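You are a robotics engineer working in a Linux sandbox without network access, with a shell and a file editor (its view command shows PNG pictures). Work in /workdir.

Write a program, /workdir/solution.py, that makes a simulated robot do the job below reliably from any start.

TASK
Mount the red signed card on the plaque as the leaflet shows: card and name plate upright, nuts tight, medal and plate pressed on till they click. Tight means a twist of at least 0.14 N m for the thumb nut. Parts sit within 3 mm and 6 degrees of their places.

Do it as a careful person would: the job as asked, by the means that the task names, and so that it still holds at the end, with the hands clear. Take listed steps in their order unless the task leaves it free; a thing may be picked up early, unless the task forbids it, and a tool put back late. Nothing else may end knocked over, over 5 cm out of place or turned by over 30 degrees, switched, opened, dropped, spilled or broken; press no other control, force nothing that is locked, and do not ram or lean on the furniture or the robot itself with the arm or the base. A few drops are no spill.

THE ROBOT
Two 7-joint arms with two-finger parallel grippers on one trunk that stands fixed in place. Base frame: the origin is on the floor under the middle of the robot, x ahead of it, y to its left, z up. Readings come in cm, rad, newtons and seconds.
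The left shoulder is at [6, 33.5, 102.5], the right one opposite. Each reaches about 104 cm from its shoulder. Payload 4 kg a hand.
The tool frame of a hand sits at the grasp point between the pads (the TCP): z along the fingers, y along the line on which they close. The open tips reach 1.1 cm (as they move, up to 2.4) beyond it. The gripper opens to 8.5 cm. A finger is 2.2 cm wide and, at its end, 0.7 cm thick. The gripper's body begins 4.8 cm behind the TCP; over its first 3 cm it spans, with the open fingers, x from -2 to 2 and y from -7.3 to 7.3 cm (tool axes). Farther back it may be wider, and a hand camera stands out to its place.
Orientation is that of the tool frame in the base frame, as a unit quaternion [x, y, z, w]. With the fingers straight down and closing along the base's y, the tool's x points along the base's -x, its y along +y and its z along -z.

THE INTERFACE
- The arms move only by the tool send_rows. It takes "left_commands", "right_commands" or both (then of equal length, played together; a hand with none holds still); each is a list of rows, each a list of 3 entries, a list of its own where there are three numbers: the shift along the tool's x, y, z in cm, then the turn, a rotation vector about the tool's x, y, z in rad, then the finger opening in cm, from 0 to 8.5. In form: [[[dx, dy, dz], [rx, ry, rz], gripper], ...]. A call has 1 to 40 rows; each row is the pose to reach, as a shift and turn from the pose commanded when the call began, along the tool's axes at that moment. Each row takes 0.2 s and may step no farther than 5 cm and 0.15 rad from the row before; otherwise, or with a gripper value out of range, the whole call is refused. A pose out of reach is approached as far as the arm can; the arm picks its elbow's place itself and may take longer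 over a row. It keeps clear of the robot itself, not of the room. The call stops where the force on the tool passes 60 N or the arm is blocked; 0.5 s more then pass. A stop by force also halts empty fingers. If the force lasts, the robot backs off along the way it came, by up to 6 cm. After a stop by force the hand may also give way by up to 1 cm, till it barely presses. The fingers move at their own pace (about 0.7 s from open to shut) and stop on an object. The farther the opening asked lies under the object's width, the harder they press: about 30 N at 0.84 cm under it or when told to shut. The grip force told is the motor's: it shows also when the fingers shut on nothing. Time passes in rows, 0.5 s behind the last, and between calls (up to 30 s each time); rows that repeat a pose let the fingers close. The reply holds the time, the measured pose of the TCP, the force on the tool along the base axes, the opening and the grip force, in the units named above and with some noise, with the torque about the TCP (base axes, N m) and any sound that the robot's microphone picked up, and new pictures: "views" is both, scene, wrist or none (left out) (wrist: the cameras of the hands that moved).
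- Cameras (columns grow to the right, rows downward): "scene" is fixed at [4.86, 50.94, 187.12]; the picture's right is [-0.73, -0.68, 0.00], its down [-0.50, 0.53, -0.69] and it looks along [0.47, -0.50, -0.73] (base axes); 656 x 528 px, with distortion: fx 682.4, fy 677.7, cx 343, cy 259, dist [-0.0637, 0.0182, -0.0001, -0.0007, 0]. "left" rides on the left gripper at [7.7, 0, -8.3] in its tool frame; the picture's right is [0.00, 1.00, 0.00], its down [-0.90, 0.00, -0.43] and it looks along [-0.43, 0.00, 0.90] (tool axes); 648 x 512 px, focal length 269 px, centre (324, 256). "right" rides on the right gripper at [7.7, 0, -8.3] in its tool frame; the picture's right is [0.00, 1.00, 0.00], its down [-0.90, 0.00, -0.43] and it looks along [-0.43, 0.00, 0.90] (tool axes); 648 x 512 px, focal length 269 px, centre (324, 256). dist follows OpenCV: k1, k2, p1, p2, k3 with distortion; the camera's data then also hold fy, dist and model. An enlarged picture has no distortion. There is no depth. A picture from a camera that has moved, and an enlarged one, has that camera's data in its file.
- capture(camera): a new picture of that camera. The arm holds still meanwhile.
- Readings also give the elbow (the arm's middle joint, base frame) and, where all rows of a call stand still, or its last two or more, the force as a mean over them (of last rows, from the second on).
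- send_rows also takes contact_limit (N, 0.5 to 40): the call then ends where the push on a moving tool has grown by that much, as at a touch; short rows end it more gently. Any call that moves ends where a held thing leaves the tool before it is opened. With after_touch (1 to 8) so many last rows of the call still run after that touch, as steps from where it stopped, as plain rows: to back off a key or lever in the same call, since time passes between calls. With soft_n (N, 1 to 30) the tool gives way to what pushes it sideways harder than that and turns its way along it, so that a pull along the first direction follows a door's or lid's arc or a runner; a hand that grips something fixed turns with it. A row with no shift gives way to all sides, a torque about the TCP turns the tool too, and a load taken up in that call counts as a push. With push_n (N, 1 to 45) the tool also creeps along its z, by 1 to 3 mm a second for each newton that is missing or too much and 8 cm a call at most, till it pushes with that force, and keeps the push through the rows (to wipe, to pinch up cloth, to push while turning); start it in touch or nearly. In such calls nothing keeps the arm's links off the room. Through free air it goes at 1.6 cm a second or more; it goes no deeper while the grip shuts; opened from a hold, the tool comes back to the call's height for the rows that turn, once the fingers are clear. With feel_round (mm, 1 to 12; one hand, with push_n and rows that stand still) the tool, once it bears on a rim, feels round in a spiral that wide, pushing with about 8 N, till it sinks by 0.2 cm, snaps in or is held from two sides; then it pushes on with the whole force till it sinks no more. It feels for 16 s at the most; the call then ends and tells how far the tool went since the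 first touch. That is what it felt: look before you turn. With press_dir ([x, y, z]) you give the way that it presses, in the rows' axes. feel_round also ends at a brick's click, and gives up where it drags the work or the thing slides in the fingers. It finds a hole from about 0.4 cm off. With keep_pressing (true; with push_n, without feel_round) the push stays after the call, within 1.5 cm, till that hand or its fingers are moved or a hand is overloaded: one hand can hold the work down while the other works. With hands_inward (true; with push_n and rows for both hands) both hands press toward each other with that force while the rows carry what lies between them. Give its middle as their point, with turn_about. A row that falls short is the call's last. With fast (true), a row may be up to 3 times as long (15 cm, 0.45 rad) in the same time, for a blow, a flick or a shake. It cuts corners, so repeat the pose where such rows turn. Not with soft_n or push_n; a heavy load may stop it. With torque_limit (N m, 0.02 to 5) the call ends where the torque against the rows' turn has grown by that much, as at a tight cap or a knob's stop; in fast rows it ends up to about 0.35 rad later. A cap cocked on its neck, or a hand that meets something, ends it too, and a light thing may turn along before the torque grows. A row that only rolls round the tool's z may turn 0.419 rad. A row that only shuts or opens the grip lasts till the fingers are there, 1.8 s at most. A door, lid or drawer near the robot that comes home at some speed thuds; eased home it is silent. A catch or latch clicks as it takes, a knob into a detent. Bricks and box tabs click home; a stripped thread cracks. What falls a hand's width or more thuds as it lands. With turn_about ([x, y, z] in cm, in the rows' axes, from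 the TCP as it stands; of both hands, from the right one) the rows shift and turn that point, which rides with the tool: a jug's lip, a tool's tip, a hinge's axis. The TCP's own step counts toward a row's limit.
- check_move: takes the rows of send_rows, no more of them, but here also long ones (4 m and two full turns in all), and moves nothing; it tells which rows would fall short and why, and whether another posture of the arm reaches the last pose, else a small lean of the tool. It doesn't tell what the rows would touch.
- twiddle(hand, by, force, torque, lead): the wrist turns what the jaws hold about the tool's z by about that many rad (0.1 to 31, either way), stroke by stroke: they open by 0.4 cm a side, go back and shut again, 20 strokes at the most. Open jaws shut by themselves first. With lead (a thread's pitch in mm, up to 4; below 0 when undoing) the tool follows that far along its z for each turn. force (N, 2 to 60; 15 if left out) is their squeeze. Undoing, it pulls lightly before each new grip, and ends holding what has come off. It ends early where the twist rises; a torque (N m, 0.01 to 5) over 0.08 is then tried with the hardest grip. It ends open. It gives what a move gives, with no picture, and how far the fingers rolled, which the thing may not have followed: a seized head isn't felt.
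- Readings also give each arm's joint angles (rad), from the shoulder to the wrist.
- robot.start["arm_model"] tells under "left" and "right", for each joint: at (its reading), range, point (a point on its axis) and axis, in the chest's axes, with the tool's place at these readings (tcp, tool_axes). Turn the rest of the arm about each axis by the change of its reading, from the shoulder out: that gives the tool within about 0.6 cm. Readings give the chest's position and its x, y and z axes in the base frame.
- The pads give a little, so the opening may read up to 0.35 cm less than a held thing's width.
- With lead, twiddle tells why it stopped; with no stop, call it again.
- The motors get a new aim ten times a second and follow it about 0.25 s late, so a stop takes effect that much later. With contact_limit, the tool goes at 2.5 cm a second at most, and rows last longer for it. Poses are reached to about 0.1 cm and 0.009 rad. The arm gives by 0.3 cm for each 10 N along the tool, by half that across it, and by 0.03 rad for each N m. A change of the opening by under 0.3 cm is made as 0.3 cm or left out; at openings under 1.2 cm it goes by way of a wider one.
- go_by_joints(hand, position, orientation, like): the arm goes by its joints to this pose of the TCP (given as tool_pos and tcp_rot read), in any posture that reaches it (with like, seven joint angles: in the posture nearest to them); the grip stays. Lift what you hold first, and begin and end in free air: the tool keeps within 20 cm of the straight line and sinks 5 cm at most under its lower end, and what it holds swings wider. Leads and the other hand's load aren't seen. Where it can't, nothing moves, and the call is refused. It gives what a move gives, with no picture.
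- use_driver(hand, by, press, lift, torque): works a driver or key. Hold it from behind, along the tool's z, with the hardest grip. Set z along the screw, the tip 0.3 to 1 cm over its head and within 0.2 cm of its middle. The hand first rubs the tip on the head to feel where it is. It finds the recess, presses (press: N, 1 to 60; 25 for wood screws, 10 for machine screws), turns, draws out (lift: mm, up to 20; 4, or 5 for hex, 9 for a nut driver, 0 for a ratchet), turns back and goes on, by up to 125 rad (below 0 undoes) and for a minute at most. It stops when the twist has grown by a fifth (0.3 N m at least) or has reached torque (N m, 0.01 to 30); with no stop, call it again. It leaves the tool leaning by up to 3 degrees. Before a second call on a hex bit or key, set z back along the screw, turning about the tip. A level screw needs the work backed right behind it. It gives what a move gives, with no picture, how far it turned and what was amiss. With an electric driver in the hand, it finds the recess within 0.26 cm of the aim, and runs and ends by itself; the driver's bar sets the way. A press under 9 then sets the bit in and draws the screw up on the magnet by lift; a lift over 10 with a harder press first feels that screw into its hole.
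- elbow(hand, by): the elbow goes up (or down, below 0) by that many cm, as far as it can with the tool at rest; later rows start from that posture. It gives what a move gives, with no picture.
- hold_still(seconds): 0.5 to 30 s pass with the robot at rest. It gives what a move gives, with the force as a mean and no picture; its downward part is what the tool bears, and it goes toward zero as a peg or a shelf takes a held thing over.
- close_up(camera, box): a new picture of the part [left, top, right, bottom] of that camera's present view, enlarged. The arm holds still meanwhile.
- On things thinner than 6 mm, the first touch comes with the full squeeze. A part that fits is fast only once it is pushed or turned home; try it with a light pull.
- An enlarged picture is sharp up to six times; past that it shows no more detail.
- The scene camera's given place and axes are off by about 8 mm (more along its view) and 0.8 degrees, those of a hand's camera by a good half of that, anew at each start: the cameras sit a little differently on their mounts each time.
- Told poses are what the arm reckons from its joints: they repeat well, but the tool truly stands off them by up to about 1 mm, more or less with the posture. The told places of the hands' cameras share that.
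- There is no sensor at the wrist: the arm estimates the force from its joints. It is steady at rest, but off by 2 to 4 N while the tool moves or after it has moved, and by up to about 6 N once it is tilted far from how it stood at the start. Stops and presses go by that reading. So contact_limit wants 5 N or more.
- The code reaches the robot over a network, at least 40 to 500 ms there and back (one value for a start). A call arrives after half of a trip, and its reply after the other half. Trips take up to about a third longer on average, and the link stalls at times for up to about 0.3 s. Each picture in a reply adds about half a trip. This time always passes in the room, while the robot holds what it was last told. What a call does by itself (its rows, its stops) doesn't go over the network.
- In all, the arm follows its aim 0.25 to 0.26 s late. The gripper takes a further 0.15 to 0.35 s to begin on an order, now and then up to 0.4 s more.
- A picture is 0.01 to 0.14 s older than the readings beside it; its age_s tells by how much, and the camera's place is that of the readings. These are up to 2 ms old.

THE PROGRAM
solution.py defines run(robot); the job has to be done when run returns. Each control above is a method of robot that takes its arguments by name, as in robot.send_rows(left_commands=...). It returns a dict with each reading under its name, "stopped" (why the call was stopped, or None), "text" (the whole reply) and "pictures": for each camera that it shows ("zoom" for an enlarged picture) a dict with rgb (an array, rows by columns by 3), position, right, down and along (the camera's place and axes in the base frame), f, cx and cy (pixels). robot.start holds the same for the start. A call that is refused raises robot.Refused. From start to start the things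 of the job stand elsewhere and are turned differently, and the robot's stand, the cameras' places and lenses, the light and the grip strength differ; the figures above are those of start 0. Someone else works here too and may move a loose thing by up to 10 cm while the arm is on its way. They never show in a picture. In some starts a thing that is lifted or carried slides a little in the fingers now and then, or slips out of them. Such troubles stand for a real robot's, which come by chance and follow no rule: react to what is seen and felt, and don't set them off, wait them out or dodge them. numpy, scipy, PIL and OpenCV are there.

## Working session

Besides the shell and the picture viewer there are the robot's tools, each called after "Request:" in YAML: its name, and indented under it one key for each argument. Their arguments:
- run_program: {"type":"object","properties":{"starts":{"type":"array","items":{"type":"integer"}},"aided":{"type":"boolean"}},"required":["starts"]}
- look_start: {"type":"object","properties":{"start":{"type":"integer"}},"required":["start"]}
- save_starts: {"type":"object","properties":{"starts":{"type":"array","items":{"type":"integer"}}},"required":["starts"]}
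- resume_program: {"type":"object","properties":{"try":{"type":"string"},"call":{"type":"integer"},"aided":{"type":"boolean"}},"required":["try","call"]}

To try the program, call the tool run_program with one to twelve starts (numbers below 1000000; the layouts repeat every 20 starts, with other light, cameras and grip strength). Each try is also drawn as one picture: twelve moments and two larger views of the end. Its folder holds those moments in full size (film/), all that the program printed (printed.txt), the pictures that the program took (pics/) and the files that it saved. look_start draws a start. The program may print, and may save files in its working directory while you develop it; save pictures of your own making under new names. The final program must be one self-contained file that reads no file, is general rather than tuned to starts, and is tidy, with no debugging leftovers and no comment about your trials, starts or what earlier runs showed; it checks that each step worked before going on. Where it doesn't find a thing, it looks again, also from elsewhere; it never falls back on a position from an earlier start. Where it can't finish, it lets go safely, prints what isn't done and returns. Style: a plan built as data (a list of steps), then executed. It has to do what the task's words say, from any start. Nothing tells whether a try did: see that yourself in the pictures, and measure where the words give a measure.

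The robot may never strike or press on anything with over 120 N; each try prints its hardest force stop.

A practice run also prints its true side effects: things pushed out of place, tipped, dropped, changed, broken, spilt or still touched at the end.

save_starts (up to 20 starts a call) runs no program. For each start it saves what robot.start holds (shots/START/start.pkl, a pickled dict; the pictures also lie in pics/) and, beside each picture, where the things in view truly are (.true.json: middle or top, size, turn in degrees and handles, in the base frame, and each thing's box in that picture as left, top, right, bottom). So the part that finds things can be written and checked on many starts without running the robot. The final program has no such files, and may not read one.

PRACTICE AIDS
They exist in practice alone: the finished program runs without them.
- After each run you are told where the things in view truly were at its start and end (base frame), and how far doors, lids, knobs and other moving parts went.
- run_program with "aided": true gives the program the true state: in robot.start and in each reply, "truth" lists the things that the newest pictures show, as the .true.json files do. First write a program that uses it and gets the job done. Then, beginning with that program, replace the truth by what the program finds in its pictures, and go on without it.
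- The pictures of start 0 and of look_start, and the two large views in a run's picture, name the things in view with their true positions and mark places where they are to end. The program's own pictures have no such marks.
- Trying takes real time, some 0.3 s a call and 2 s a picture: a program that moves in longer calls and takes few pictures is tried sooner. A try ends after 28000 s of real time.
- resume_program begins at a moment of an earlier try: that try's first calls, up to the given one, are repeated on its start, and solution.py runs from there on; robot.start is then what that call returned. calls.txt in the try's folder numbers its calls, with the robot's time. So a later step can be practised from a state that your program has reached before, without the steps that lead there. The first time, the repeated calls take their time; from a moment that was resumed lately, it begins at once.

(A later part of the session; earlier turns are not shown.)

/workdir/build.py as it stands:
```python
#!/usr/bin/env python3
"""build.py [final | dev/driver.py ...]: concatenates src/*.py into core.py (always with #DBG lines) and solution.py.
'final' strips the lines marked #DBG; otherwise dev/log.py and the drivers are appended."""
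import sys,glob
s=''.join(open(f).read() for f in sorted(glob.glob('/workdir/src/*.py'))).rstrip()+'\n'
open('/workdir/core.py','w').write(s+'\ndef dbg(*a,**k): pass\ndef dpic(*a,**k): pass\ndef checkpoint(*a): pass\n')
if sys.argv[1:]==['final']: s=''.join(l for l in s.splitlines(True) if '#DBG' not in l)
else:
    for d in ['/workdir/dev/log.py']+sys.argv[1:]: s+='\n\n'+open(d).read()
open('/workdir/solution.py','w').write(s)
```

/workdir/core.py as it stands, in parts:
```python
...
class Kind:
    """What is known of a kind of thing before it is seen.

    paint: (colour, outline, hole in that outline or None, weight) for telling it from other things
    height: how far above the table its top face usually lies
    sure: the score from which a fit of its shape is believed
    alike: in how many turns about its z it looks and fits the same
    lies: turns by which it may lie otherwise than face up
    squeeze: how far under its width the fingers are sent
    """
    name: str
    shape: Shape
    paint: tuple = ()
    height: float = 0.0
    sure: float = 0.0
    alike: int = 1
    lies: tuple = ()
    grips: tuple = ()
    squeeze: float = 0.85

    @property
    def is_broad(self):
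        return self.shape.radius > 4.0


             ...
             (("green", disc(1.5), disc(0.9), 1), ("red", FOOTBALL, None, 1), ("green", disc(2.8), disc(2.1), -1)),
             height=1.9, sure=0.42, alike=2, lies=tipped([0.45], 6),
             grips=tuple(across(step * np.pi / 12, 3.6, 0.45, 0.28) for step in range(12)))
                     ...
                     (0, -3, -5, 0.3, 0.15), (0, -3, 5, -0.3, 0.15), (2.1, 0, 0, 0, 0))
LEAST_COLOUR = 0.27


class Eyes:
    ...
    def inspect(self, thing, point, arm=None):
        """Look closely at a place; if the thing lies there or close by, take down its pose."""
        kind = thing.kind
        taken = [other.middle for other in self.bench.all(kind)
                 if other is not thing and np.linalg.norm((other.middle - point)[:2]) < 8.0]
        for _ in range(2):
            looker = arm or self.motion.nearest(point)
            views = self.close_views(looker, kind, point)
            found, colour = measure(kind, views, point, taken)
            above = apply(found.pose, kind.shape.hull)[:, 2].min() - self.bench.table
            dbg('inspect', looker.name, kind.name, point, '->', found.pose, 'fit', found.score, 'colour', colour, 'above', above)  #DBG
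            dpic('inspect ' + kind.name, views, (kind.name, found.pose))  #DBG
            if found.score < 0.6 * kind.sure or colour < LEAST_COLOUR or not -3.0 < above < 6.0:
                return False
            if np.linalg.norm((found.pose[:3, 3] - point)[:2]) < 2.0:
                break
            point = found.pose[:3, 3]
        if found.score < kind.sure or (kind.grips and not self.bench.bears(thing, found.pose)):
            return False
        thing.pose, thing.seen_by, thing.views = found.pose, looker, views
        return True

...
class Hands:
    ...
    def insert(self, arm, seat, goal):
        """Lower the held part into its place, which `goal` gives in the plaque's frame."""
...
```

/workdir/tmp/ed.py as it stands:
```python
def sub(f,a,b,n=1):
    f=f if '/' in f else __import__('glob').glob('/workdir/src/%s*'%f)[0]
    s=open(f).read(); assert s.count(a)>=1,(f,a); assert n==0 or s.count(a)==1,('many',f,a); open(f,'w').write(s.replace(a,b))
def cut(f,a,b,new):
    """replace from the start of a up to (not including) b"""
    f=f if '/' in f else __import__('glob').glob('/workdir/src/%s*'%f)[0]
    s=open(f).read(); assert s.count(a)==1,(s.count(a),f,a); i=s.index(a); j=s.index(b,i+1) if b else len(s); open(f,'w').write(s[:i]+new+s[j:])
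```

```bash
cd /workdir/tmp && cat t_meas.py && time python t_meas.py 2>&1 | tail -30
```

```text
from viz import *
M=pickle.load(open('mounts.pkl','rb'))
only=sys.argv[1:]; import os; rng=np.random.default_rng(int(os.environ.get("S",0))); ims=[]; R={}
for s in range(40,52):
    L=[e for e in pickle.load(open(f'../data/d{s}.pkl','rb')) if not isinstance(e['tag'],str)]; T=truths(s)
    for a,b in zip(L[::2],L[1::2]):
        n,c=a['tag']; k,dz=KN[n]
        if only and not any(o in n for o in only): continue
        t=min(T,key=lambda t:np.linalg.norm(np.subtract(t['centre'],c)))
        vs=[V(e,M[s,e['hand']]) for e in(a,b)]; t0=time.time()
        near=np.r_[np.array(c[:2])+rng.normal(0,.5,2),93+k.height+rng.uniform(-1,1)*float(os.environ.get("H",0))]
        f,sc=measure(k,vs,near); dt=time.time()-t0
        p=2*np.pi/k.alike
        mid=apply(f.pose,[0,0,-dz])
        yaw=np.degrees((heading(f.pose)-np.radians(t['yaw'])+p/2)%p-p/2)
        tl=np.degrees(np.arccos(f.pose[2,2]))
        R.setdefault(n,[]).append((s,f.score,sc,*(mid-c),yaw,tl,t['tilt'],dt))
        bad=np.linalg.norm(mid-c)>.25 or abs(tl-t['tilt'])>4 or (abs(yaw)>3 and k is not nut)
        if bad:
            print(s,n,'%.2f %.2f'%(f.score,sc),mid-c,'yaw %.1f tilt %.0f/%d'%(yaw,tl,t['tilt']))
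            ims+= [draw(k.shape,f.pose,v,text=f'{s} {n} {f.score:.2f}',size=(324,256),mag=1.6) for v in vs]
for n,r in R.items():
    r=np.array(r); print(n,len(r),'score',np.sort(r[:,1])[:4],'sweep',np.sort(r[:,2])[:4],'med err',np.median(r[:,3:7],0),'t %.1f'%r[:,-1].mean())
if ims: mont(ims[:30],'a.png',6,(324,256))
42 football medal 0.77 0.30 [-0.106  0.01   0.267] yaw -0.2 tilt 27/26
42 name plate 0.56 0.69 [-0.089  0.074  0.291] yaw 0.3 tilt 2/0
card bed 12 score [0.558 0.567 0.576 0.583] sweep [0.691 0.701 0.702 0.705] med err [ 0.019  0.021  0.039 -0.033] t 3.2
acrylic cover 12 score [0.578 0.584 0.619 0.63 ] sweep [0.486 0.499 0.506 0.514] med err [0.038 0.003 0.051 0.052] t 3.7
thumb nut 48 score [0.724 0.745 0.761 0.763] sweep [0.343 0.362 0.364 0.375] med err [  0.038   0.003   0.06  -14.397] t 2.0
walnut plaque 24 score [0.448 0.455 0.474 0.478] sweep [0.527 0.533 0.535 0.542] med err [0.018 0.004 0.029 0.137] t 2.1
signed card 12 score [0.733 0.753 0.779 0.782] sweep [0.71  0.747 0.758 0.765] med err [-0.029  0.01   0.092  0.247] t 2.5
football medal 12 score [0.769 0.804 0.808 0.815] sweep [0.297 0.316 0.465 0.524] med err [-0.042 -0.033  0.162 -0.043] t 2.1
name plate 12 score [0.532 0.555 0.587 0.593] sweep [0.436 0.568 0.569 0.574] med err [-0.039 -0.015  0.176  0.035] t 5.8
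real	5m55.288s
user	5m55.013s
sys	0m0.816s
```

```bash
cd /workdir && python - <<'EOF'
import sys; sys.path.insert(0,'tmp')
from ed import *
sub('35',"""    sure: the score from which a fit of its shape is believed
""","""    sure, tint: the scores from which a fit of its shape and a match of its colours are believed
""")
sub('35',"""    sure: float = 0.0
""","""    sure: float = 0.0
    tint: float = 0.27
""")
sub('35',"height=1.9, sure=0.42, alike=2,","height=1.9, sure=0.45, tint=0.18, alike=2,")
sub('70',"LEAST_COLOUR = 0.27\n","")
sub('70',"colour < LEAST_COLOUR","colour < kind.tint")
EOF
./build.py && python -c "import core" && grep -n "LEAST_COLOUR" -r src tmp/*.py
```

```text
tmp/core_018.py:1039:LEAST_COLOUR = 0.24
tmp/core_018.py:1166:            if found.score < 0.6 * kind.sure or colour < LEAST_COLOUR or not -1.5 < above < 6.0:
```

Request:
run_program:
  starts: [92,93,94,95,96,97,98,99,81,82,85,88]

```text
start 92: the program ran to its end; ended at 1594 s after 456 calls; force stops 0; side effects: none; picture: runs/019_start92/film.png
truly, at the start (base frame, cm): walnut plaque middle [38.9, -7.0, 95.3], turned -4.0 degrees; card bed middle [41.5, 9.8, 95.6], turned -90.0 degrees; signed card middle [41.1, -35.0, 95.1], turned -89.0 degrees; acrylic cover middle [41.5, 20.2, 95.3], turned -90.0 degrees; thumb nut middle [52.1, 21.9, 93.7], turned -156.0 degrees; thumb nut middle [32.2, 19.6, 94.5], turned 12.0 degrees; thumb nut middle [28.8, 10.3, 93.9], turned -18.0 degrees; thumb nut middle [31.0, 24.7, 94.5], turned 152.0 degrees; football medal middle [28.3, -22.0, 94.5], turned 73.0 degrees; name plate middle [52.3, -38.4, 93.7], turned 73.0 degrees; signed card middle [40.9, -24.6, 95.1], turned -89.0 degrees; parts rest middle [37.0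, -29.9, 94.0], turned -89.0 degrees; parts rest middle [39.1, 15.0, 94.0], turned -90.0 degrees; card plaque leaflet middle [60.8, -4.3, 106.3], turned -88.0 degrees; light tent plug middle [71.8, -40.0, 106.0], turned -90.0 degrees; third cabinet shallow drawer middle [41.3, -5.7, 81.3], slid to 0.0 (shut 0.0, open 32.0)
truly, at the end (base frame, cm): walnut plaque middle [38.8, -7.1, 95.3], turned -4.0 degrees; card bed middle [34.7, -6.8, 95.8], turned 176.0 degrees; signed card middle [34.7, -6.8, 96.1], turned -5.0 degrees; acrylic cover middle [34.8, -6.9, 96.7], turned 176.0 degrees; thumb nut middle [32.9, -1.0, 97.6], turned 27.0 degrees; thumb nut middle [37.5, -1.3, 97.6], turned -7.0 degrees; thumb nut middle [36.7, -12.6, 97.6], turned -110.0 degrees; thumb nut middle [32.1, -12.3, 97.6], turned 73.0 degrees; football medal middle [44.0, -3.8, 95.3], turned -5.0 degrees; name plate middle [43.5, -11.0, 95.3], turned -4.0 degrees; parts rest middle [37.0, -29.9, 94.0], turned -89.0 degrees; signed card middle [40.9, -24.6, 95.1], turned -89.0 degrees; parts rest middle [39.1, 15.0, 94.0], turned -90.0 degrees
truly, parts that move: third cabinet shallow drawer slides from 0 (shut) to 320 (open) mm: 0 at the start, 0 to 0 on the way, 0 at the end; third cabinet tool drawer slides from 0 (shut) to 320 (open) mm: 0 at the start, 0 to 0 on the way, 0 at the end; second cabinet shallow drawer slides from 0 (shut) to 320 (open) mm: 0 at the start, 0 to 0 on the way, 0 at the end
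set the card bed on the studs: the card bed has slipped out of the fingers
The card is mounted.

start 93: the program ran to its end; ended at 1425 s after 419 calls; force stops 0; side effects: none; picture: runs/019_start93/film.png
truly, at the start (base frame, cm): walnut plaque middle [50.0, -2.2, 95.3], turned -95.0 degrees; card bed middle [51.5, 14.8, 95.6], turned -90.0 degrees; signed card middle [51.4, -32.5, 95.1], turned -91.0 degrees; acrylic cover middle [51.5, 25.2, 95.3], turned -90.0 degrees; thumb nut middle [38.7, 29.9, 93.8], turned -78.0 degrees; thumb nut middle [41.6, 22.5, 94.5], turned -90.0 degrees; thumb nut middle [38.2, 21.9, 93.7], turned 174.0 degrees; thumb nut middle [41.6, 12.5, 94.5], turned -90.0 degrees; football medal middle [41.2, -24.9, 94.5], turned 148.0 degrees; name plate middle [61.9, -34.5, 93.7], turned 99.0 degrees; parts rest middle [49.1, 20.0, 94.0], turned -90.0 degrees; signed card middle [51.6, -22.1, 95.1], turned -91.0 degrees; parts rest middle [47.5, -27.2, 94.0], turned -91.0 degrees; card plaque leaflet middle [70.8, 0.9, 106.3], turned -90.0 degrees; third cabinet shallow drawer middle [51.3, -0.7, 81.3], slid to 0.0 (shut 0.0, open 32.0)
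truly, at the end (base frame, cm): walnut plaque middle [50.0, -2.1, 95.3], turned -95.0 degrees; card bed middle [50.4, 1.9, 95.8], turned -95.0 degrees; signed card middle [50.4, 1.8, 96.1], turned -95.0 degrees; acrylic cover middle [50.4, 1.8, 96.7], turned -95.0 degrees; thumb nut middle [56.3, 3.6, 97.6], turned -128.0 degrees; thumb nut middle [44.9, 4.6, 97.6], turned -121.0 degrees; thumb nut middle [44.5, 0.1, 97.6], turned 101.0 degrees; thumb nut middle [55.9, -0.9, 97.6], turned -99.0 degrees; football medal middle [53.2, -7.4, 95.3], turned 85.0 degrees; name plate middle [46.0, -6.8, 95.3], turned -95.0 degrees; parts rest middle [47.5, -27.2, 94.0], turned -91.0 degrees; signed card middle [51.6, -22.1, 95.1], turned -91.0 degrees; parts rest middle [49.1, 20.0, 94.0], turned -90.0 degrees
truly, parts that move: third cabinet shallow drawer slides from 0 (shut) to 320 (open) mm: 0 at the start, 0 to 0 on the way, 0 at the end; third cabinet tool drawer slides from 0 (shut) to 320 (open) mm: 0 at the start, 0 to 0 on the way, 0 at the end; second cabinet shallow drawer slides from 0 (shut) to 320 (open) mm: 0 at the start, 0 to 0 on the way, 0 at the end; third cabinet lowest drawer slides from 0 (shut) to 320 (open) mm: 0 at the start, 0 to 0 on the way, 0 at the end
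The card is mounted.

start 94: the program ran to its end; ended at 2211 s after 902 calls; force stops 0; side effects: none; picture: runs/019_start94/film.png
truly, at the start (base frame, cm): walnut plaque middle [36.5, 0.3, 95.3], turned -3.0 degrees; card bed middle [41.5, 19.8, 95.6], turned -90.0 degrees; signed card middle [43.7, -26.5, 95.1], turned -90.0 degrees; acrylic cover middle [41.5, 30.2, 95.3], turned -90.0 degrees; thumb nut middle [30.7, 31.7, 94.5], turned -90.0 degrees; thumb nut middle [41.4, 36.9, 93.7], turned 8.0 degrees; thumb nut middle [30.6, 13.6, 93.7], turned -21.0 degrees; thumb nut middle [45.4, 11.5, 93.7], turned 90.0 degrees; football medal middle [45.8, -35.7, 93.7], turned -49.0 degrees; name plate middle [35.0, -32.8, 93.8], turned -173.0 degrees; parts rest middle [39.1, 25.0, 94.0], turned -90.0 degrees; signed card middle [43.6, -16.1, 95.1], turned -90.0 degrees; parts rest middle [39.7, -21.4, 94.0], turned -90.0 degrees; card plaque leaflet middle [61.7, 6.7, 106.3], turned -91.0 degrees; third cabinet shallow drawer middle [41.3, 4.3, 81.3], slid to 0.0 (shut 0.0, open 32.0); light tent plug middle [71.8, -30.0, 106.0], turned -90.0 degrees
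truly, at the end (base frame, cm): walnut plaque middle [36.5, 0.4, 95.3], turned -3.0 degrees; card bed middle [32.6, 0.7, 95.8], turned 177.0 degrees; signed card middle [32.6, 0.6, 96.1], turned -3.0 degrees; acrylic cover middle [32.6, 0.6, 96.7], turned 177.0 degrees; thumb nut middle [29.9, -4.9, 97.6], turned -152.0 degrees; thumb nut middle [35.1, 6.2, 97.6], turned -122.0 degrees; thumb nut middle [34.5, -5.2, 97.6], turned -26.0 degrees; thumb nut middle [30.5, 6.4, 97.6], turned 24.0 degrees; football medal middle [36.5, -21.5, 94.5], turned -14.0 degrees; name plate middle [35.0, -32.8, 93.8], turned -173.0 degrees; parts rest middle [39.1, 25.0, 94.0], turned -90.0 degrees; parts rest middle [39.7, -21.4, 94.0], turned -90.0 degrees; light tent button middle [19.7, -63.5, 113.0], slid to -0.0 (shut 0.0, open 0.2); signed card middle [43.7, -16.1, 95.1], turned -90.0 degrees; light tent cord middle [63.0, -40.0, 94.6]
truly, parts that move: third cabinet shallow drawer slides from 0 (shut) to 320 (open) mm: 0 at the start, 0 to 0 on the way, 0 at the end; light tent button slides from 0 (shut) to 2 (open) mm: -0 at the start, -0 to -0 on the way, -0 at the end; second cabinet shallow drawer slides from 0 (shut) to 320 (open) mm: 0 at the start, 0 to 0 on the way, 0 at the end; third cabinet tool drawer slides from 0 (shut) to 320 (open) mm: 0 at the start, 0 to 0 on the way, 0 at the end
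screw thumb nut 4 down tight: the thumb nut is not where it was
press the medal on: the plaque is not where it was
press the medal on: the plaque is not where it was
press the medal on: the plaque is not where it was
press the medal on: the plaque is not where it was
press the medal on: the plaque is not where it was
press the medal on: the plaque is not where it was
press the medal on: the plaque is not where it was
press the medal on: the plaque is not where it was
press the medal on: the plaque is not where it was
press the medal on: the plaque is not where it was
press the medal on: the plaque is not where it was
press the medal on: the plaque is not where it was
Not done: press the medal on; press the name plate on, upright; take the hands away

start 95: the program did not end by itself; ended at 279 s after 135 calls; force stops 0; side effects: none; picture: runs/019_start95/film.png
truly, at the start (base frame, cm): walnut plaque middle [58.6, -4.5, 95.3], turned -91.0 degrees; card bed middle [61.5, 14.8, 95.6], turned -90.0 degrees; signed card middle [62.5, -31.3, 95.1], turned -90.0 degrees; acrylic cover middle [61.5, 25.2, 95.3], turned -90.0 degrees; thumb nut middle [56.0, 8.5, 93.7], turned 81.0 degrees; thumb nut middle [50.7, 24.2, 94.5], turned -63.0 degrees; thumb nut middle [51.2, 31.6, 93.7], turned 55.0 degrees; thumb nut middle [48.7, 10.6, 93.9], turned -83.0 degrees; football medal middle [50.2, -22.0, 94.6], turned -99.0 degrees; name plate middle [63.0, -41.0, 93.7], turned -36.0 degrees; parts rest middle [58.5, -26.1, 94.0], turned -90.0 degrees; signed card middle [62.4, -20.9, 95.1], turned -90.0 degrees; parts rest middle [59.1, 20.0, 94.0], turned -90.0 degrees; third cabinet shallow drawer middle [61.3, -0.7, 81.3], slid to 0.0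 (shut 0.0, open 32.0); light tent button middle [39.7, -68.5, 113.0], slid to -0.0 (shut 0.0, open 0.2)
truly, at the end (base frame, cm): walnut plaque middle [58.6, -4.5, 95.3], turned -91.0 degrees; card bed middle [61.5, 14.8, 95.6], turned -90.0 degrees; signed card middle [62.5, -31.3, 95.1], turned -90.0 degrees; acrylic cover middle [61.5, 25.2, 95.3], turned -90.0 degrees; thumb nut middle [56.0, 8.5, 93.7], turned 81.0 degrees; thumb nut middle [51.2, 31.6, 93.7], turned 55.0 degrees; thumb nut middle [48.7, 10.6, 93.9], turned -83.0 degrees; football medal middle [50.2, -22.0, 94.6], turned -99.0 degrees; name plate middle [63.0, -41.0, 93.7], turned -36.0 degrees; parts rest middle [59.1, 20.0, 94.0], turned -90.0 degrees; parts rest middle [58.5, -26.1, 94.0], turned -90.0 degrees; third cabinet shallow drawer middle [61.3, -0.7, 81.3], slid to 0.0 (shut 0.0, open 32.0)
truly, parts that move: third cabinet shallow drawer slides from 0 (shut) to 320 (open) mm: 0 at the start, 0 to 0 on the way, 0 at the end; light tent button slides from 0 (shut) to 2 (open) mm: -0 at the start, -0 to -0 on the way, -0 at the end; third cabinet tool drawer slides from 0 (shut) to 320 (open) mm: 0 at the start, 0 to 0 on the way, 0 at the end; second cabinet shallow drawer slides from 0 (shut) to 320 (open) mm: 0 at the start, 0 to 0 on the way, 0 at the end; second cabinet tool drawer slides from 0 (shut) to 320 (open) mm: 0 at the start, 0 to 0 on the way, 0 at the end

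start 96: the program ran to its end; ended at 1456 s after 459 calls; force stops 0; side effects: none; picture: runs/019_start96/film.png
truly, at the start (base frame, cm): walnut plaque middle [51.4, 3.8, 95.3], turned -93.0 degrees; card bed middle [51.5, 19.8, 95.6], turned -90.0 degrees; signed card middle [52.4, -30.5, 95.1], turned -92.0 degrees; acrylic cover middle [51.5, 30.2, 95.3], turned -90.0 degrees; thumb nut middle [46.5, 36.8, 93.7], turned -84.0 degrees; thumb nut middle [53.7, 36.8, 93.7], turned 147.0 degrees; thumb nut middle [38.3, 31.0, 94.0], turned -81.0 degrees; thumb nut middle [41.6, 17.5, 94.5], turned -90.0 degrees; football medal middle [39.6, -18.3, 94.5], turned -134.0 degrees; name plate middle [39.2, -32.9, 94.6], turned 4.0 degrees; signed card middle [52.9, -20.1, 95.1], turned -92.0 degrees; parts rest middle [48.7, -25.1, 94.0], turned -92.0 degrees; parts rest middle [49.1, 25.0, 94.0], turned -90.0 degrees; third cabinet shallow drawer middle [51.3, 4.3, 81.3], slid to 0.0 (shut 0.0, open 32.0); card plaque leaflet middle [71.0, 6.0, 106.3], turned -90.0 degrees
truly, at the end (base frame, cm): walnut plaque middle [51.3, 3.9, 95.3], turned -92.0 degrees; card bed middle [51.5, 7.9, 95.8], turned -92.0 degrees; signed card middle [51.5, 8.0, 96.1], turned -92.0 degrees; acrylic cover middle [51.5, 7.8, 96.7], turned -92.0 degrees; thumb nut middle [57.0, 5.3, 97.6], turned 143.0 degrees; thumb nut middle [57.2, 9.9, 97.6], turned 171.0 degrees; thumb nut middle [45.7, 5.8, 97.6], turned -33.0 degrees; thumb nut middle [45.8, 10.4, 97.6], turned -117.0 degrees; football medal middle [54.7, -1.3, 95.3], turned -92.0 degrees; name plate middle [47.5, -1.0, 95.3], turned -92.0 degrees; light tent button middle [29.7, -63.5, 113.0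], slid to -0.0 (shut 0.0, open 0.2); parts rest middle [48.7, -25.1, 94.0], turned -92.0 degrees; parts rest middle [49.1, 25.0, 94.0], turned -90.0 degrees; signed card middle [52.9, -20.1, 95.1], turned -92.0 degrees
truly, parts that move: third cabinet shallow drawer slides from 0 (shut) to 320 (open) mm: 0 at the start, 0 to 0 on the way, 0 at the end; third cabinet tool drawer slides from 0 (shut) to 320 (open) mm: 0 at the start, 0 to 0 on the way, 0 at the end; second cabinet shallow drawer slides from 0 (shut) to 320 (open) mm: 0 at the start, 0 to 0 on the way, 0 at the end; second cabinet tool drawer slides from 0 (shut) to 320 (open) mm: 0 at the start, 0 to 0 on the way, 0 at the end; third cabinet lowest drawer slides from 0 (shut) to 320 (open) mm: 0 at the start, 0 to 0 on the way, 0 at the end; light tent button slides from 0 (shut) to 2 (open) mm: -0 at the start, -0 to -0 on the way, -0 at the end
screw thumb nut 4 down tight: the fingers did not close properly on the thumb nut
press the name plate on, upright: the name plate is not where it was
The card is mounted.

start 97: the program ran to its end; ended at 1492 s after 486 calls; force stops 1, the hardest at 61 N; side effects: none; picture: runs/019_start97/film.png
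truly, at the start (base frame, cm): walnut plaque middle [38.5, 2.4, 95.3], turned 173.0 degrees; card bed middle [39.6, 18.7, 95.6], turned -92.0 degrees; signed card middle [43.0, -27.9, 95.1], turned -92.0 degrees; acrylic cover middle [40.0, 29.1, 95.3], turned -92.0 degrees; thumb nut middle [30.2, 31.8, 94.5], turned -92.0 degrees; thumb nut middle [30.0, 26.8, 94.5], turned -92.0 degrees; thumb nut middle [55.3, 31.0, 93.7], turned 69.0 degrees; thumb nut middle [36.4, 36.7, 93.7], turned 120.0 degrees; football medal middle [29.0, -13.2, 93.8], turned -67.0 degrees; name plate middle [30.9, -33.1, 94.2], turned 152.0 degrees; parts rest middle [37.4, 24.0, 94.0], turned -92.0 degrees; signed card middle [43.4, -17.5, 95.1], turned -92.0 degrees; parts rest middle [39.2, -22.5, 94.0], turned -92.0 degrees; card plaque leaflet middle [60.9, 4.3, 106.3], turned -92.0 degrees; third cabinet shallow drawer middle [41.3, 4.3, 81.3], slid to 0.0 (shut 0.0, open 32.0); light tent plug middle [71.8, -30.0, 106.0], turned -90.0 degrees
truly, at the end (base frame, cm): walnut plaque middle [38.5, 2.4, 95.3], turned 173.0 degrees; card bed middle [42.5, 1.9, 95.8], turned 173.0 degrees; signed card middle [42.5, 1.9, 96.1], turned 173.0 degrees; acrylic cover middle [42.5, 1.9, 96.7], turned 173.0 degrees; thumb nut middle [39.4, -3.5, 97.6], turned -127.0 degrees; thumb nut middle [45.5, 7.2, 97.6], turned -124.0 degrees; thumb nut middle [40.9, 7.8, 97.6], turned -85.0 degrees; thumb nut middle [44.0, -4.1, 97.6], turned -39.0 degrees; football medal middle [33.1, -0.5, 95.3], turned -6.0 degrees; name plate middle [34.0, 6.6, 95.3], turned 173.0 degrees; parts rest middle [37.4, 24.0, 94.0], turned -92.0 degrees; parts rest middle [39.2, -22.5, 94.0], turned -92.0 degrees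; light tent button middle [19.7, -63.5, 113.0], slid to -0.0 (shut 0.0, open 0.2); signed card middle [43.4, -17.5, 95.1], turned -92.0 degrees; light tent cord middle [63.0, -40.0, 94.6]
truly, parts that move: third cabinet shallow drawer slides from 0 (shut) to 320 (open) mm: 0 at the start, 0 to 0 on the way, 0 at the end; third cabinet tool drawer slides from 0 (shut) to 320 (open) mm: 0 at the start, 0 to 0 on the way, 0 at the end; second cabinet shallow drawer slides from 0 (shut) to 320 (open) mm: 0 at the start, 0 to 0 on the way, 0 at the end; second cabinet tool drawer slides from 0 (shut) to 320 (open) mm: 0 at the start, 0 to 0 on the way, 0 at the end; light tent button slides from 0 (shut) to 2 (open) mm: -0 at the start, -0 to -0 on the way, -0 at the end
lay the red card upright in the bed: the red card has slipped out of the fingers
lay the red card upright in the bed: the red card has slipped out of the fingers
lay the red card upright in the bed: the red card has slipped out of the fingers
The card is mounted.

start 98: the program ran to its end; ended at 1515 s after 494 calls; force stops 0; side effects: none; picture: runs/019_start98/film.png
truly, at the start (base frame, cm): walnut plaque middle [46.3, -9.8, 95.3], turned 86.0 degrees; card bed middle [51.5, 9.8, 95.6], turned -90.0 degrees; signed card middle [53.4, -36.5, 95.1], turned -87.0 degrees; acrylic cover middle [51.5, 20.2, 95.3], turned -90.0 degrees; thumb nut middle [41.7, 11.5, 94.5], turned -8.0 degrees; thumb nut middle [41.6, 26.9, 93.7], turned 16.0 degrees; thumb nut middle [46.1, 3.6, 93.7], turned 96.0 degrees; thumb nut middle [41.1, 15.5, 94.5], turned 108.0 degrees; football medal middle [38.5, -26.8, 93.8], turned 21.0 degrees; name plate middle [55.7, -43.8, 93.8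], turned -137.0 degrees; parts rest middle [49.1, 15.0, 94.0], turned -90.0 degrees; parts rest middle [49.1, -31.5, 94.0], turned -87.0 degrees; signed card middle [52.8, -26.1, 95.1], turned -87.0 degrees; card plaque leaflet middle [71.0, -6.2, 106.3], turned -92.0 degrees; third cabinet shallow drawer middle [51.3, -5.7, 81.3], slid to 0.0 (shut 0.0, open 32.0)
truly, at the end (base frame, cm): walnut plaque middle [46.4, -9.9, 95.3], turned 86.0 degrees; card bed middle [46.1, -13.9, 95.8], turned -94.0 degrees; signed card middle [46.1, -13.8, 96.1], turned 86.0 degrees; acrylic cover middle [46.2, -13.9, 96.7], turned -94.0 degrees; thumb nut middle [51.6, -16.6, 97.6], turned -33.0 degrees; thumb nut middle [40.3, -15.7, 97.6], turned 25.0 degrees; thumb nut middle [52.0, -12.0, 97.6], turned 27.0 degrees; thumb nut middle [40.6, -11.2, 97.6], turned 55.0 degrees; football medal middle [43.2, -4.6, 95.3], turned 86.0 degrees; name plate middle [50.4, -5.1, 95.3], turned 87.0 degrees; parts rest middle [49.1, -31.5, 94.0], turned -87.0 degrees; signed card middle [52.8, -26.1, 95.1], turned -87.0 degrees; parts rest middle [49.1, 15.0, 94.0], turned -90.0 degrees
truly, parts that move: third cabinet shallow drawer slides from 0 (shut) to 320 (open) mm: 0 at the start, 0 to 0 on the way, 0 at the end; third cabinet tool drawer slides from 0 (shut) to 320 (open) mm: 0 at the start, 0 to 0 on the way, 0 at the end; second cabinet shallow drawer slides from 0 (shut) to 320 (open) mm: 0 at the start, 0 to 0 on the way, 0 at the end; second cabinet tool drawer slides from 0 (shut) to 320 (open) mm: 0 at the start, 0 to 0 on the way, 0 at the end; third cabinet lowest drawer slides from 0 (shut) to 320 (open) mm: 0 at the start, 0 to 0 on the way, 0 at the end
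lay the red card upright in the bed: the red card has slid too far in the fingers
The card is mounted.

start 99: the program ran to its end; ended at 1450 s after 460 calls; force stops 0; side effects: none; picture: runs/019_start99/film.png
truly, at the start (base frame, cm): walnut plaque middle [52.3, 0.6, 95.3], turned -93.0 degrees; card bed middle [56.9, 19.9, 95.6], turned -90.0 degrees; signed card middle [58.1, -26.2, 95.1], turned -90.0 degrees; acrylic cover middle [56.9, 30.3, 95.3], turned -90.0 degrees; thumb nut middle [47.0, 32.6, 94.5], turned -90.0 degrees; thumb nut middle [43.5, 36.2, 93.7], turned -84.0 degrees; thumb nut middle [43.1, 24.1, 93.7], turned -117.0 degrees; thumb nut middle [43.1, 14.4, 93.7], turned 74.0 degrees; football medal middle [50.2, -15.5, 94.6], turned -145.0 degrees; name plate middle [58.8, -35.1, 93.7], turned 135.0 degrees; parts rest middle [54.5, 25.1, 94.0], turned -90.0 degrees; signed card middle [58.1, -15.8, 95.1], turned -90.0 degrees; parts rest middle [54.1, -21.0, 94.0], turned -90.0 degrees; card plaque leaflet middle [75.7, 4.1, 106.3], turned -90.0 degrees; third cabinet shallow drawer middle [56.3, 4.3, 81.3], slid to 0.0 (shut 0.0, open 32.0)
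truly, at the end (base frame, cm): walnut plaque middle [52.2, 0.3, 95.3], turned -92.0 degrees; card bed middle [52.3, 4.3, 95.8], turned -93.0 degrees; signed card middle [52.4, 4.3, 96.1], turned -92.0 degrees; acrylic cover middle [52.4, 4.4, 96.7], turned -92.0 degrees; thumb nut middle [58.1, 6.4, 97.6], turned -123.0 degrees; thumb nut middle [57.9, 1.8, 97.6], turned -120.0 degrees; thumb nut middle [46.7, 6.9, 97.6], turned -167.0 degrees; thumb nut middle [46.5, 2.3, 97.6], turned -15.0 degrees; football medal middle [55.5, -4.8, 95.3], turned -92.0 degrees; name plate middle [48.4, -4.5, 95.3], turned -93.0 degrees; parts rest middle [54.5, 25.1, 94.0], turned -90.0 degrees; parts rest middle [54.1, -21.0, 94.0], turned -90.0 degrees; signed card middle [58.1, -15.8, 95.1], turned -90.0 degrees
truly, parts that move: third cabinet shallow drawer slides from 0 (shut) to 320 (open) mm: 0 at the start, 0 to 0 on the way, 0 at the end; third cabinet tool drawer slides from 0 (shut) to 320 (open) mm: 0 at the start, 0 to 0 on the way, 0 at the end; second cabinet shallow drawer slides from 0 (shut) to 320 (open) mm: 0 at the start, 0 to 0 on the way, 0 at the end; second cabinet tool drawer slides from 0 (shut) to 320 (open) mm: 0 at the start, 0 to 0 on the way, 0 at the end; third cabinet lowest drawer slides from 0 (shut) to 320 (open) mm: 0 at the start, 0 to 0 on the way, 0 at the end
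set the cover on the studs: the cover has slipped out of the fingers
screw thumb nut 4 down tight: the thumb nut sits askew in the fingers
The card is mounted.

start 81: the program ran to its end; ended at 1502 s after 494 calls; force stops 1, the hardest at 62 N; side effects: none; picture: runs/019_start81/film.png
truly, at the start (base frame, cm): walnut plaque middle [39.6, -13.8, 95.3], turned -97.0 degrees; card bed middle [41.5, 4.8, 95.6], turned -90.0 degrees; signed card middle [41.9, -40.7, 95.1], turned -90.0 degrees; acrylic cover middle [41.5, 15.2, 95.3], turned -90.0 degrees; thumb nut middle [28.8, 17.1, 93.9], turned -145.0 degrees; thumb nut middle [31.6, -0.9, 93.9], turned 92.0 degrees; thumb nut middle [31.6, 7.5, 94.5], turned -90.0 degrees; thumb nut middle [28.0, 11.7, 93.7], turned 121.0 degrees; football medal middle [32.0, -30.3, 94.8], turned -90.0 degrees; name plate middle [40.7, -49.3, 93.7], turned 30.0 degrees; card plaque leaflet middle [60.7, -4.7, 106.3], turned -91.0 degrees; parts rest middle [37.8, -35.5, 94.0], turned -90.0 degrees; signed card middle [41.8, -30.3, 95.1], turned -90.0 degrees; parts rest middle [39.1, 10.0, 94.0], turned -90.0 degrees; light tent plug middle [71.8, -45.0, 106.0], turned -90.0 degrees; light tent cord middle [63.0, -55.0, 94.6]
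truly, at the end (base frame, cm): walnut plaque middle [39.6, -13.8, 95.3], turned -97.0 degrees; card bed middle [40.2, -9.9, 95.8], turned -97.0 degrees; signed card middle [40.2, -9.9, 96.1], turned -97.0 degrees; acrylic cover middle [40.2, -9.9, 96.7], turned -97.0 degrees; thumb nut middle [34.2, -11.4, 97.6], turned 108.0 degrees; thumb nut middle [45.5, -12.8, 97.6], turned 115.0 degrees; thumb nut middle [34.7, -6.9, 97.6], turned -133.0 degrees; thumb nut middle [46.1, -8.3, 97.6], turned 73.0 degrees; football medal middle [42.6, -19.2, 95.3], turned -97.0 degrees; name plate middle [35.5, -18.3, 95.3], turned -97.0 degrees; parts rest middle [37.8, -35.5, 94.0], turned -90.0 degrees; signed card middle [41.8, -30.3, 95.1], turned -90.0 degrees; parts rest middle [39.1, 10.0, 94.0], turned -90.0 degrees
truly, parts that move: third cabinet shallow drawer slides from 0 (shut) to 320 (open) mm: 0 at the start, 0 to 0 on the way, 0 at the end; third cabinet tool drawer slides from 0 (shut) to 320 (open) mm: 0 at the start, 0 to 0 on the way, 0 at the end; second cabinet shallow drawer slides from 0 (shut) to 320 (open) mm: 0 at the start, 0 to 0 on the way, 0 at the end; third cabinet lowest drawer slides from 0 (shut) to 320 (open) mm: 0 at the start, 0 to 0 on the way, 0 at the end; second cabinet tool drawer slides from 0 (shut) to 320 (open) mm: 0 at the start, 0 to 0 on the way, 0 at the end
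press the name plate on, upright: the name plate has slipped out of the fingers
The card is mounted.

start 82: the program ran to its end; ended at 1515 s after 482 calls; force stops 0; side effects: none; picture: runs/019_start82/film.png
truly, at the start (base frame, cm): walnut plaque middle [49.7, -8.6, 95.3], turned -99.0 degrees; card bed middle [51.5, 9.8, 95.6], turned -90.0 degrees; signed card middle [51.3, -38.5, 95.1], turned -95.0 degrees; acrylic cover middle [51.5, 20.2, 95.3], turned -90.0 degrees; thumb nut middle [41.8, 26.8, 94.0], turned 0.0 degrees; thumb nut middle [38.2, 16.6, 93.7], turned 119.0 degrees; thumb nut middle [38.2, 25.2, 93.7], turned -2.0 degrees; thumb nut middle [38.5, 8.5, 94.0], turned -90.0 degrees; football medal middle [41.0, -33.8, 94.6], turned 65.0 degrees; name plate middle [39.1, -44.3, 93.7], turned -22.0 degrees; parts rest middle [49.1, 15.0, 94.0], turned -90.0 degrees; signed card middle [52.2, -28.1, 95.1], turned -95.0 degrees; card plaque leaflet middle [70.9, 4.8, 106.3], turned -90.0 degrees; parts rest middle [47.8, -33.0, 94.0], turned -95.0 degrees; third cabinet shallow drawer middle [51.3, -5.7, 81.3], slid to 0.0 (shut 0.0, open 32.0)
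truly, at the end (base frame, cm): walnut plaque middle [49.6, -8.5, 95.3], turned -98.0 degrees; card bed middle [50.1, -4.6, 95.8], turned -98.0 degrees; signed card middle [50.1, -4.5, 96.1], turned -98.0 degrees; acrylic cover middle [50.2, -4.6, 96.7], turned -98.0 degrees; thumb nut middle [44.2, -6.1, 97.6], turned -177.0 degrees; thumb nut middle [55.5, -7.6, 97.6], turned 69.0 degrees; thumb nut middle [44.8, -1.5, 97.6], turned -34.0 degrees; thumb nut middle [56.1, -3.1, 97.6], turned -17.0 degrees; football medal middle [52.5, -14.0, 95.3], turned 82.0 degrees; name plate middle [45.3, -13.0, 95.3], turned -98.0 degrees; parts rest middle [47.8, -33.0, 94.0], turned -95.0 degrees; signed card middle [52.2, -28.1, 95.1], turned -95.0 degrees; parts rest middle [49.1, 15.0, 94.0], turned -90.0 degrees
truly, parts that move: third cabinet shallow drawer slides from 0 (shut) to 320 (open) mm: 0 at the start, 0 to 0 on the way, 0 at the end; third cabinet tool drawer slides from 0 (shut) to 320 (open) mm: 0 at the start, 0 to 0 on the way, 0 at the end; second cabinet shallow drawer slides from 0 (shut) to 320 (open) mm: 0 at the start, 0 to 0 on the way, 0 at the end; second cabinet tool drawer slides from 0 (shut) to 320 (open) mm: 0 at the start, 0 to 0 on the way, 0 at the end; third cabinet lowest drawer slides from 0 (shut) to 320 (open) mm: 0 at the start, 0 to 0 on the way, 0 at the end
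The card is mounted.

start 85: the program ran to its end; ended at 1519 s after 458 calls; force stops 0; side effects: none; picture: runs/019_start85/film.png
truly, at the start (base frame, cm): walnut plaque middle [44.8, 7.1, 95.3], turned -89.0 degrees; card bed middle [46.5, 24.8, 95.6], turned -90.0 degrees; signed card middle [47.1, -22.6, 95.1], turned -87.0 degrees; acrylic cover middle [46.5, 35.2, 95.3], turned -90.0 degrees; thumb nut middle [35.8, 38.7, 94.5], turned 74.0 degrees; thumb nut middle [46.1, 41.7, 93.7], turned -109.0 degrees; thumb nut middle [33.7, 26.6, 93.8], turned -28.0 degrees; thumb nut middle [36.6, 22.5, 94.5], turned -90.0 degrees; football medal middle [57.1, -22.2, 93.7], turned 173.0 degrees; name plate middle [33.7, -20.0, 94.5], turned -166.0 degrees; signed card middle [46.5, -12.2, 95.1], turned -87.0 degrees; parts rest middle [42.8, -17.6, 94.0], turned -87.0 degrees; parts rest middle [44.1, 30.0, 94.0], turned -90.0 degrees; light tent plug middle [76.8, -25.0, 106.0], turned -90.0 degrees; card plaque leaflet middle [66.1, 9.8, 106.3], turned -89.0 degrees; light tent cord middle [68.0, -35.0, 94.6]
truly, at the end (base frame, cm): walnut plaque middle [44.7, 7.1, 95.3], turned -90.0 degrees; card bed middle [44.8, 11.0, 95.8], turned -90.0 degrees; signed card middle [44.8, 11.0, 96.1], turned -91.0 degrees; acrylic cover middle [44.8, 11.1, 96.7], turned 89.0 degrees; thumb nut middle [39.0, 13.4, 97.6], turned 21.0 degrees; thumb nut middle [50.4, 13.3, 97.6], turned 99.0 degrees; thumb nut middle [39.0, 8.8, 97.6], turned -76.0 degrees; thumb nut middle [50.4, 8.7, 97.6], turned -116.0 degrees; football medal middle [48.3, 2.0, 95.3], turned -89.0 degrees; name plate middle [41.1, 2.1, 95.3], turned -90.0 degrees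; parts rest middle [44.1, 30.0, 94.0], turned -90.0 degrees; parts rest middle [42.8, -17.6, 94.0], turned -87.0 degrees; signed card middle [46.5, -12.2, 95.1], turned -87.0 degrees
truly, parts that move: third cabinet shallow drawer slides from 0 (shut) to 320 (open) mm: 0 at the start, 0 to 0 on the way, 0 at the end; third cabinet tool drawer slides from 0 (shut) to 320 (open) mm: 0 at the start, 0 to 0 on the way, 0 at the end; second cabinet shallow drawer slides from 0 (shut) to 320 (open) mm: 0 at the start, 0 to 0 on the way, 0 at the end; second cabinet tool drawer slides from 0 (shut) to 320 (open) mm: 0 at the start, 0 to 0 on the way, 0 at the end; third cabinet lowest drawer slides from 0 (shut) to 320 (open) mm: 0 at the start, 0 to 0 on the way, 0 at the end
set the cover on the studs: the cover has slipped out of the fingers
The card is mounted.

start 88: the program ran to its end; ended at 1583 s after 497 calls; force stops 1, the hardest at 61 N; side effects: none; picture: runs/019_start88/film.png
truly, at the start (base frame, cm): walnut plaque middle [40.2, -3.0, 95.3], turned -96.0 degrees; card bed middle [41.7, 14.6, 95.6], turned -89.0 degrees; signed card middle [43.1, -31.2, 95.1], turned -90.0 degrees; acrylic cover middle [41.6, 25.0, 95.3], turned -89.0 degrees; thumb nut middle [41.1, 31.8, 93.7], turned 166.0 degrees; thumb nut middle [31.8, 22.2, 94.5], turned -89.0 degrees; thumb nut middle [28.2, 17.8, 94.0], turned -89.0 degrees; thumb nut middle [31.9, 12.2, 94.5], turned -89.0 degrees; football medal middle [31.1, -39.5, 93.7], turned 61.0 degrees; name plate middle [52.7, -25.1, 93.7], turned 100.0 degrees; signed card middle [43.1, -20.8, 95.1], turned -90.0 degrees; parts rest middle [39.1, -26.0, 94.0], turned -90.0 degrees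; parts rest middle [39.3, 19.7, 94.0], turned -89.0 degrees; card plaque leaflet middle [61.0, 0.9, 106.3], turned -90.0 degrees; light tent plug middle [71.8, -35.0, 106.0], turned -90.0 degrees; light tent cord middle [63.0, -45.0, 94.6]
truly, at the end (base frame, cm): walnut plaque middle [39.8, -3.0, 95.3], turned -96.0 degrees; card bed middle [40.2, 1.0, 95.8], turned -95.0 degrees; signed card middle [40.1, 1.0, 96.1], turned -95.0 degrees; acrylic cover middle [40.2, 0.9, 96.7], turned -96.0 degrees; thumb nut middle [46.1, 2.7, 97.6], turned -174.0 degrees; thumb nut middle [34.8, 3.8, 97.6], turned -126.0 degrees; thumb nut middle [34.3, -0.8, 97.6], turned 27.0 degrees; thumb nut middle [45.7, -1.9, 97.6], turned -101.0 degrees; football medal middle [42.9, -8.3, 95.3], turned 85.0 degrees; name plate middle [35.8, -7.6, 95.3], turned -95.0 degrees; parts rest middle [39.1, -26.0, 94.0], turned -90.0 degrees; signed card middle [43.1, -20.8, 95.1], turned -90.0 degrees; parts rest middle [39.3, 19.7, 94.0], turned -89.0 degrees
truly, parts that move: third cabinet shallow drawer slides from 0 (shut) to 320 (open) mm: 0 at the start, 0 to 0 on the way, 0 at the end; third cabinet tool drawer slides from 0 (shut) to 320 (open) mm: 0 at the start, 0 to 0 on the way, 0 at the end; second cabinet shallow drawer slides from 0 (shut) to 320 (open) mm: 0 at the start, 0 to 0 on the way, 0 at the end; second cabinet tool drawer slides from 0 (shut) to 320 (open) mm: 0 at the start, 0 to 0 on the way, 0 at the end
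lay the red card upright in the bed: the red card does not sit home
The card is mounted.
```

```bash
cd /workdir; tail -12 runs/019_start95/log.txt | cut -c1-250; cat runs/019_start95/printed.txt; tail -3 runs/019_start95/calls.txt; for s in 92 93 94 96 97 98 99 81 82 85 88; do tail -1 runs/019_start$s/log.txt; done
```

```text
 232 #105 inspect left cover [61.436 25.090 95.487] -> [61.48 25.13 95.56|89.9° t0.5°] fit 0.55 colour 0.55 above 2.04
 232 #105 sighting card bed 0.69 [61.46 15.14 96.09|86.4° t0.0°]
 243 #111 inspect left card bed [61.457 15.137 96.087] -> [61.47 14.71 96.11|89.9° t0.6°] fit 0.57 colour 0.72 above 1.94
 243 #111 sighting thumb nut 0.80 [50.83 24.17 94.49|0.0° t0.0°]
 253 #117 inspect left thumb nut [50.834 24.165 94.487] -> [50.71 24.11 95.17|11.1° t0.1°] fit 0.80 colour 0.81 above 0.88
 253 #117 sighting thumb nut 0.70 [48.91 10.34 94.49|0.0° t0.0°]
 262 #123 inspect left thumb nut [48.908 10.344 94.487] -> [48.51 10.56 94.47|-7.8° t16.8°] fit 0.81 colour 0.73 above 0.06
 262 #123 sighting thumb nut 0.69 [56.26 8.24 94.49|0.0° t0.0°]
 270 #129 inspect left thumb nut [56.258 8.244 94.487] -> [55.95 8.39 94.30|6.3° t0.2°] fit 0.77 colour 0.76 above 0.01
 270 #129 sighting thumb nut 0.65 [51.18 31.69 94.49|0.0° t0.0°]
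 278 #135 inspect left thumb nut [51.184 31.690 94.487] -> [51.24 31.49 94.31|10.2° t0.2°] fit 0.78 colour 0.71 above 0.02
 278 #135 STEP 3 set the card bed on the studs
133 276.9 s send_rows
134 278.1 s hold_still
135 278.4 s close_up
1594 #456 END real 2376.17 cpu 139.91
1425 #419 END real 2208.61 cpu 120.72
2211 #902 END real 3224.55 cpu 243.75
1456 #459 END real 2269.19 cpu 134.32
1492 #486 END real 2327.35 cpu 129.92
1515 #494 END real 2311.54 cpu 144.40
1450 #460 END real 2262.95 cpu 115.35
1502 #494 END real 2313.73 cpu 126.34
1515 #482 END real 2333.31 cpu 135.30
1519 #458 END real 2343.56 cpu 124.74
1583 #497 END real 2403.30 cpu 134.92
```

```bash
cd /workdir && grep -n "STEP 10" -A32 runs/019_start94/log.txt | cut -c1-230; grep -h "confirm plaque" runs/019_start*/log.txt | awk '{print $NF}' | sort -n | head -40 | tr '\n' ' '
```

```text
143:1494 #421 STEP 10 press the medal on
144-1494 #421 plan medal right final w 3.60 held [-0.00 0.00 1.57|-135.0° t180.0°] pick [45.80 -35.64 96.14|-3.7° t179.6°] place [41.76 3.76 97.51|42.1° t179.9°]
145-1506 #428 plaque right [36.47 0.45 95.23|-2.9° t0.1°] 0.61
146-1506 #428 plan medal right final w 3.60 held [-0.00 0.00 1.57|-135.0° t180.0°] pick [45.80 -35.64 96.14|-3.7° t179.6°] place [41.64 3.79 97.62|42.1° t179.9°]
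147-1510 #431 confirm medal [-0.002 -0.001 0.004] [-0.252 0.254 0.111] joint 0.79 own 0.80
148-1516 #434 grip medal right [45.77 -35.65 96.16|-3.6° t179.7°] open 3.56 N 31.80 miss [0.021 -0.008 0.018] F [0.900 0.000 2.900]
149-1518 #437 hold medal FIRM 0.75[0.003 -0.008 0.001]0.04 0.78[-0.041 -0.008 0.064]-0.10
150-1524 #440 hold medal FIRM 0.81[-0.001 -0.002 0.001]0.03 0.82[-0.035 -0.002 0.048]-0.21
151-1527 #442 confirm plaque [0.001 -0.000 0.002] [-0.006 0.001 -0.007] joint 0.50 own 0.06
152-1527 #442 SETBACK the plaque is not where it was
153-1533 #446 hold medal FIRM 0.80[0.000 0.001 0.001]0.02 0.81[-0.031 0.001 0.044]-0.22
154-1536 #447 laid [36.36 -21.48 95.21|165.4° t0.1°] tool [36.35 -21.51 96.80|30.4° t179.8°] F [-0.800 0.200 3.900]
155-1545 #455 inspect right medal [36.364 -21.485 94.857] -> [36.42 -21.54 95.36|164.8° t0.4°] fit 0.82 colour 0.68 above 0.92
156-1556 #462 plaque left [36.55 0.43 95.13|-2.9° t0.1°] 0.67
157-1556 #462 plan medal right final w 3.60 held [-0.00 0.00 1.57|-135.0° t180.0°] pick [36.43 -21.53 96.93|29.8° t179.6°] place [41.73 3.76 97.51|42.1° t179.9°]
158-1568 #469 plaque right [36.43 0.43 95.19|-2.9° t0.1°] 0.61
159-1568 #469 plan medal right final w 3.60 held [-0.00 0.00 1.57|-135.0° t180.0°] pick [36.43 -21.53 96.93|29.8° t179.6°] place [41.61 3.77 97.57|42.1° t179.9°]
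160-1572 #472 confirm medal [0.006 -0.003 -0.029] [-0.049 0.036 0.057] joint 0.82 own 0.81
161-1577 #475 grip medal right [36.41 -21.51 96.97|29.7° t179.6°] open 3.56 N 31.90 miss [0.010 0.027 0.066] F [-0.600 -1.000 3.800]
162-1579 #478 hold medal FIRM 0.81[-0.014 -0.004 -0.000]-0.00 0.81[-0.028 -0.004 0.018]-0.12
163-1585 #481 hold medal FIRM 0.81[-0.000 -0.001 0.000]-0.00 0.81[-0.013 -0.001 0.019]-0.10
164-1587 #483 confirm plaque [0.000 0.000 0.003] [-0.006 -0.000 -0.018] joint 0.48 own 0.04
165-1587 #483 SETBACK the plaque is not where it was
166-1593 #487 hold medal FIRM 0.82[-0.001 0.000 0.000]-0.00 0.82[-0.014 0.000 0.018]-0.13
167-1596 #488 laid [36.37 -21.49 95.21|165.4° t0.1°] tool [36.37 -21.48 96.85|30.4° t179.8°] F [-2.500 -1.200 5.800]
168-1605 #496 inspect right medal [36.367 -21.487 94.857] -> [36.42 -21.49 95.34|165.4° t0.5°] fit 0.82 colour 0.67 above 0.89
169-1617 #503 plaque left [36.57 0.42 95.13|-2.9° t0.1°] 0.66
170-1617 #503 plan medal right final w 3.60 held [-0.00 0.00 1.57|-135.0° t180.0°] pick [36.44 -21.49 96.91|30.4° t179.5°] place [41.75 3.75 97.52|42.1° t179.9°]
171-1628 #510 plaque right [36.42 0.43 95.19|-2.9° t0.1°] 0.57
172-1628 #510 plan medal right final w 3.60 held [-0.00 0.00 1.57|-135.0° t180.0°] pick [36.44 -21.49 96.91|30.4° t179.5°] place [41.59 3.77 97.57|42.1° t179.9°]
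173-1632 #513 confirm medal [0.004 -0.008 0.002] [0.084 0.101 -0.038] joint 0.82 own 0.80
174-1638 #516 grip medal right [36.47 -21.40 96.91|30.5° t179.5°] open 3.56 N 31.90 miss [-0.072 0.063 -0.002] F [-0.600 0.000 2.500]
175-1640 #519 hold medal FIRM 0.81[0.010 -0.001 0.001]0.02 0.81[-0.006 -0.001 0.023]-0.03
0.03 0.03 0.04 0.04 0.04 0.05 0.05 0.05 0.05 0.05 0.06 0.06 0.27 0.27 0.35 0.36 0.36 0.36 0.38 0.38 0.38 0.38 0.39 0.39 0.40 0.40 0.41 0.41 0.41 0.42 0.42 0.42 0.42 0.42 0.42 0.42 0.43 0.43 0.43 0.44 
```

```bash
cd /workdir/tmp && ls ../runs/019_start94/dbg | grep confirm_plaque | head -12 | tr '\n' ' '; python dv.py a.png 3 ../runs/019_start94/dbg/0442_confirm_plaque.pkl; cat dv.py
```

```text
0185_confirm_plaque.pkl 0219_confirm_plaque.pkl 0252_confirm_plaque.pkl 0277_confirm_plaque.pkl 0311_confirm_plaque.pkl 0344_confirm_plaque.pkl 0408_confirm_plaque.pkl 0442_confirm_plaque.pkl 0483_confirm_plaque.pkl 0524_confirm_plaque.pkl 0565_confirm_plaque.pkl 0606_confirm_plaque.pkl """dv.py out.png cols pkl... : draws the fitted shapes in the saved debug views"""
from viz import *
import glob
KINDS={k.name:k for k in (plaque,leaflet,frame_rest,card_rest,other_card,bed,card,cover,nut,medal,plate)}
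def load(f):
    d=pickle.load(open(f,'rb')); vs=[]
    for e in d['views']:
        rgb=cv2.imdecode(e['png'],1)
        vs.append(View(dict(rgb=rgb,f=e['f'],cx=e['c'][0],cy=e['c'][1]),e['tool'],inverse(e['tool'])@e['camera'],e['opening']))
    return vs,d['pairs']
if __name__=='__main__':
    ims=[]
    for f in sys.argv[3:]:
        sel=None
        if ':' in f: f,sel=f.split(':'); sel=[int(x) for x in sel.split(',')]
        vs,pairs=load(f)
        for i,v in enumerate(vs):
            if sel and i not in sel and i-len(vs) not in sel: continue
            t=f.split('/')[-1][:-4]
            if pairs: ims.append(draw(KINDS[pairs[0][0]].shape,pairs[0][1],v,text=t))
            else: ims.append(v.rgb[...,::-1].copy())
    mont(ims,sys.argv[1],int(sys.argv[2]))
```

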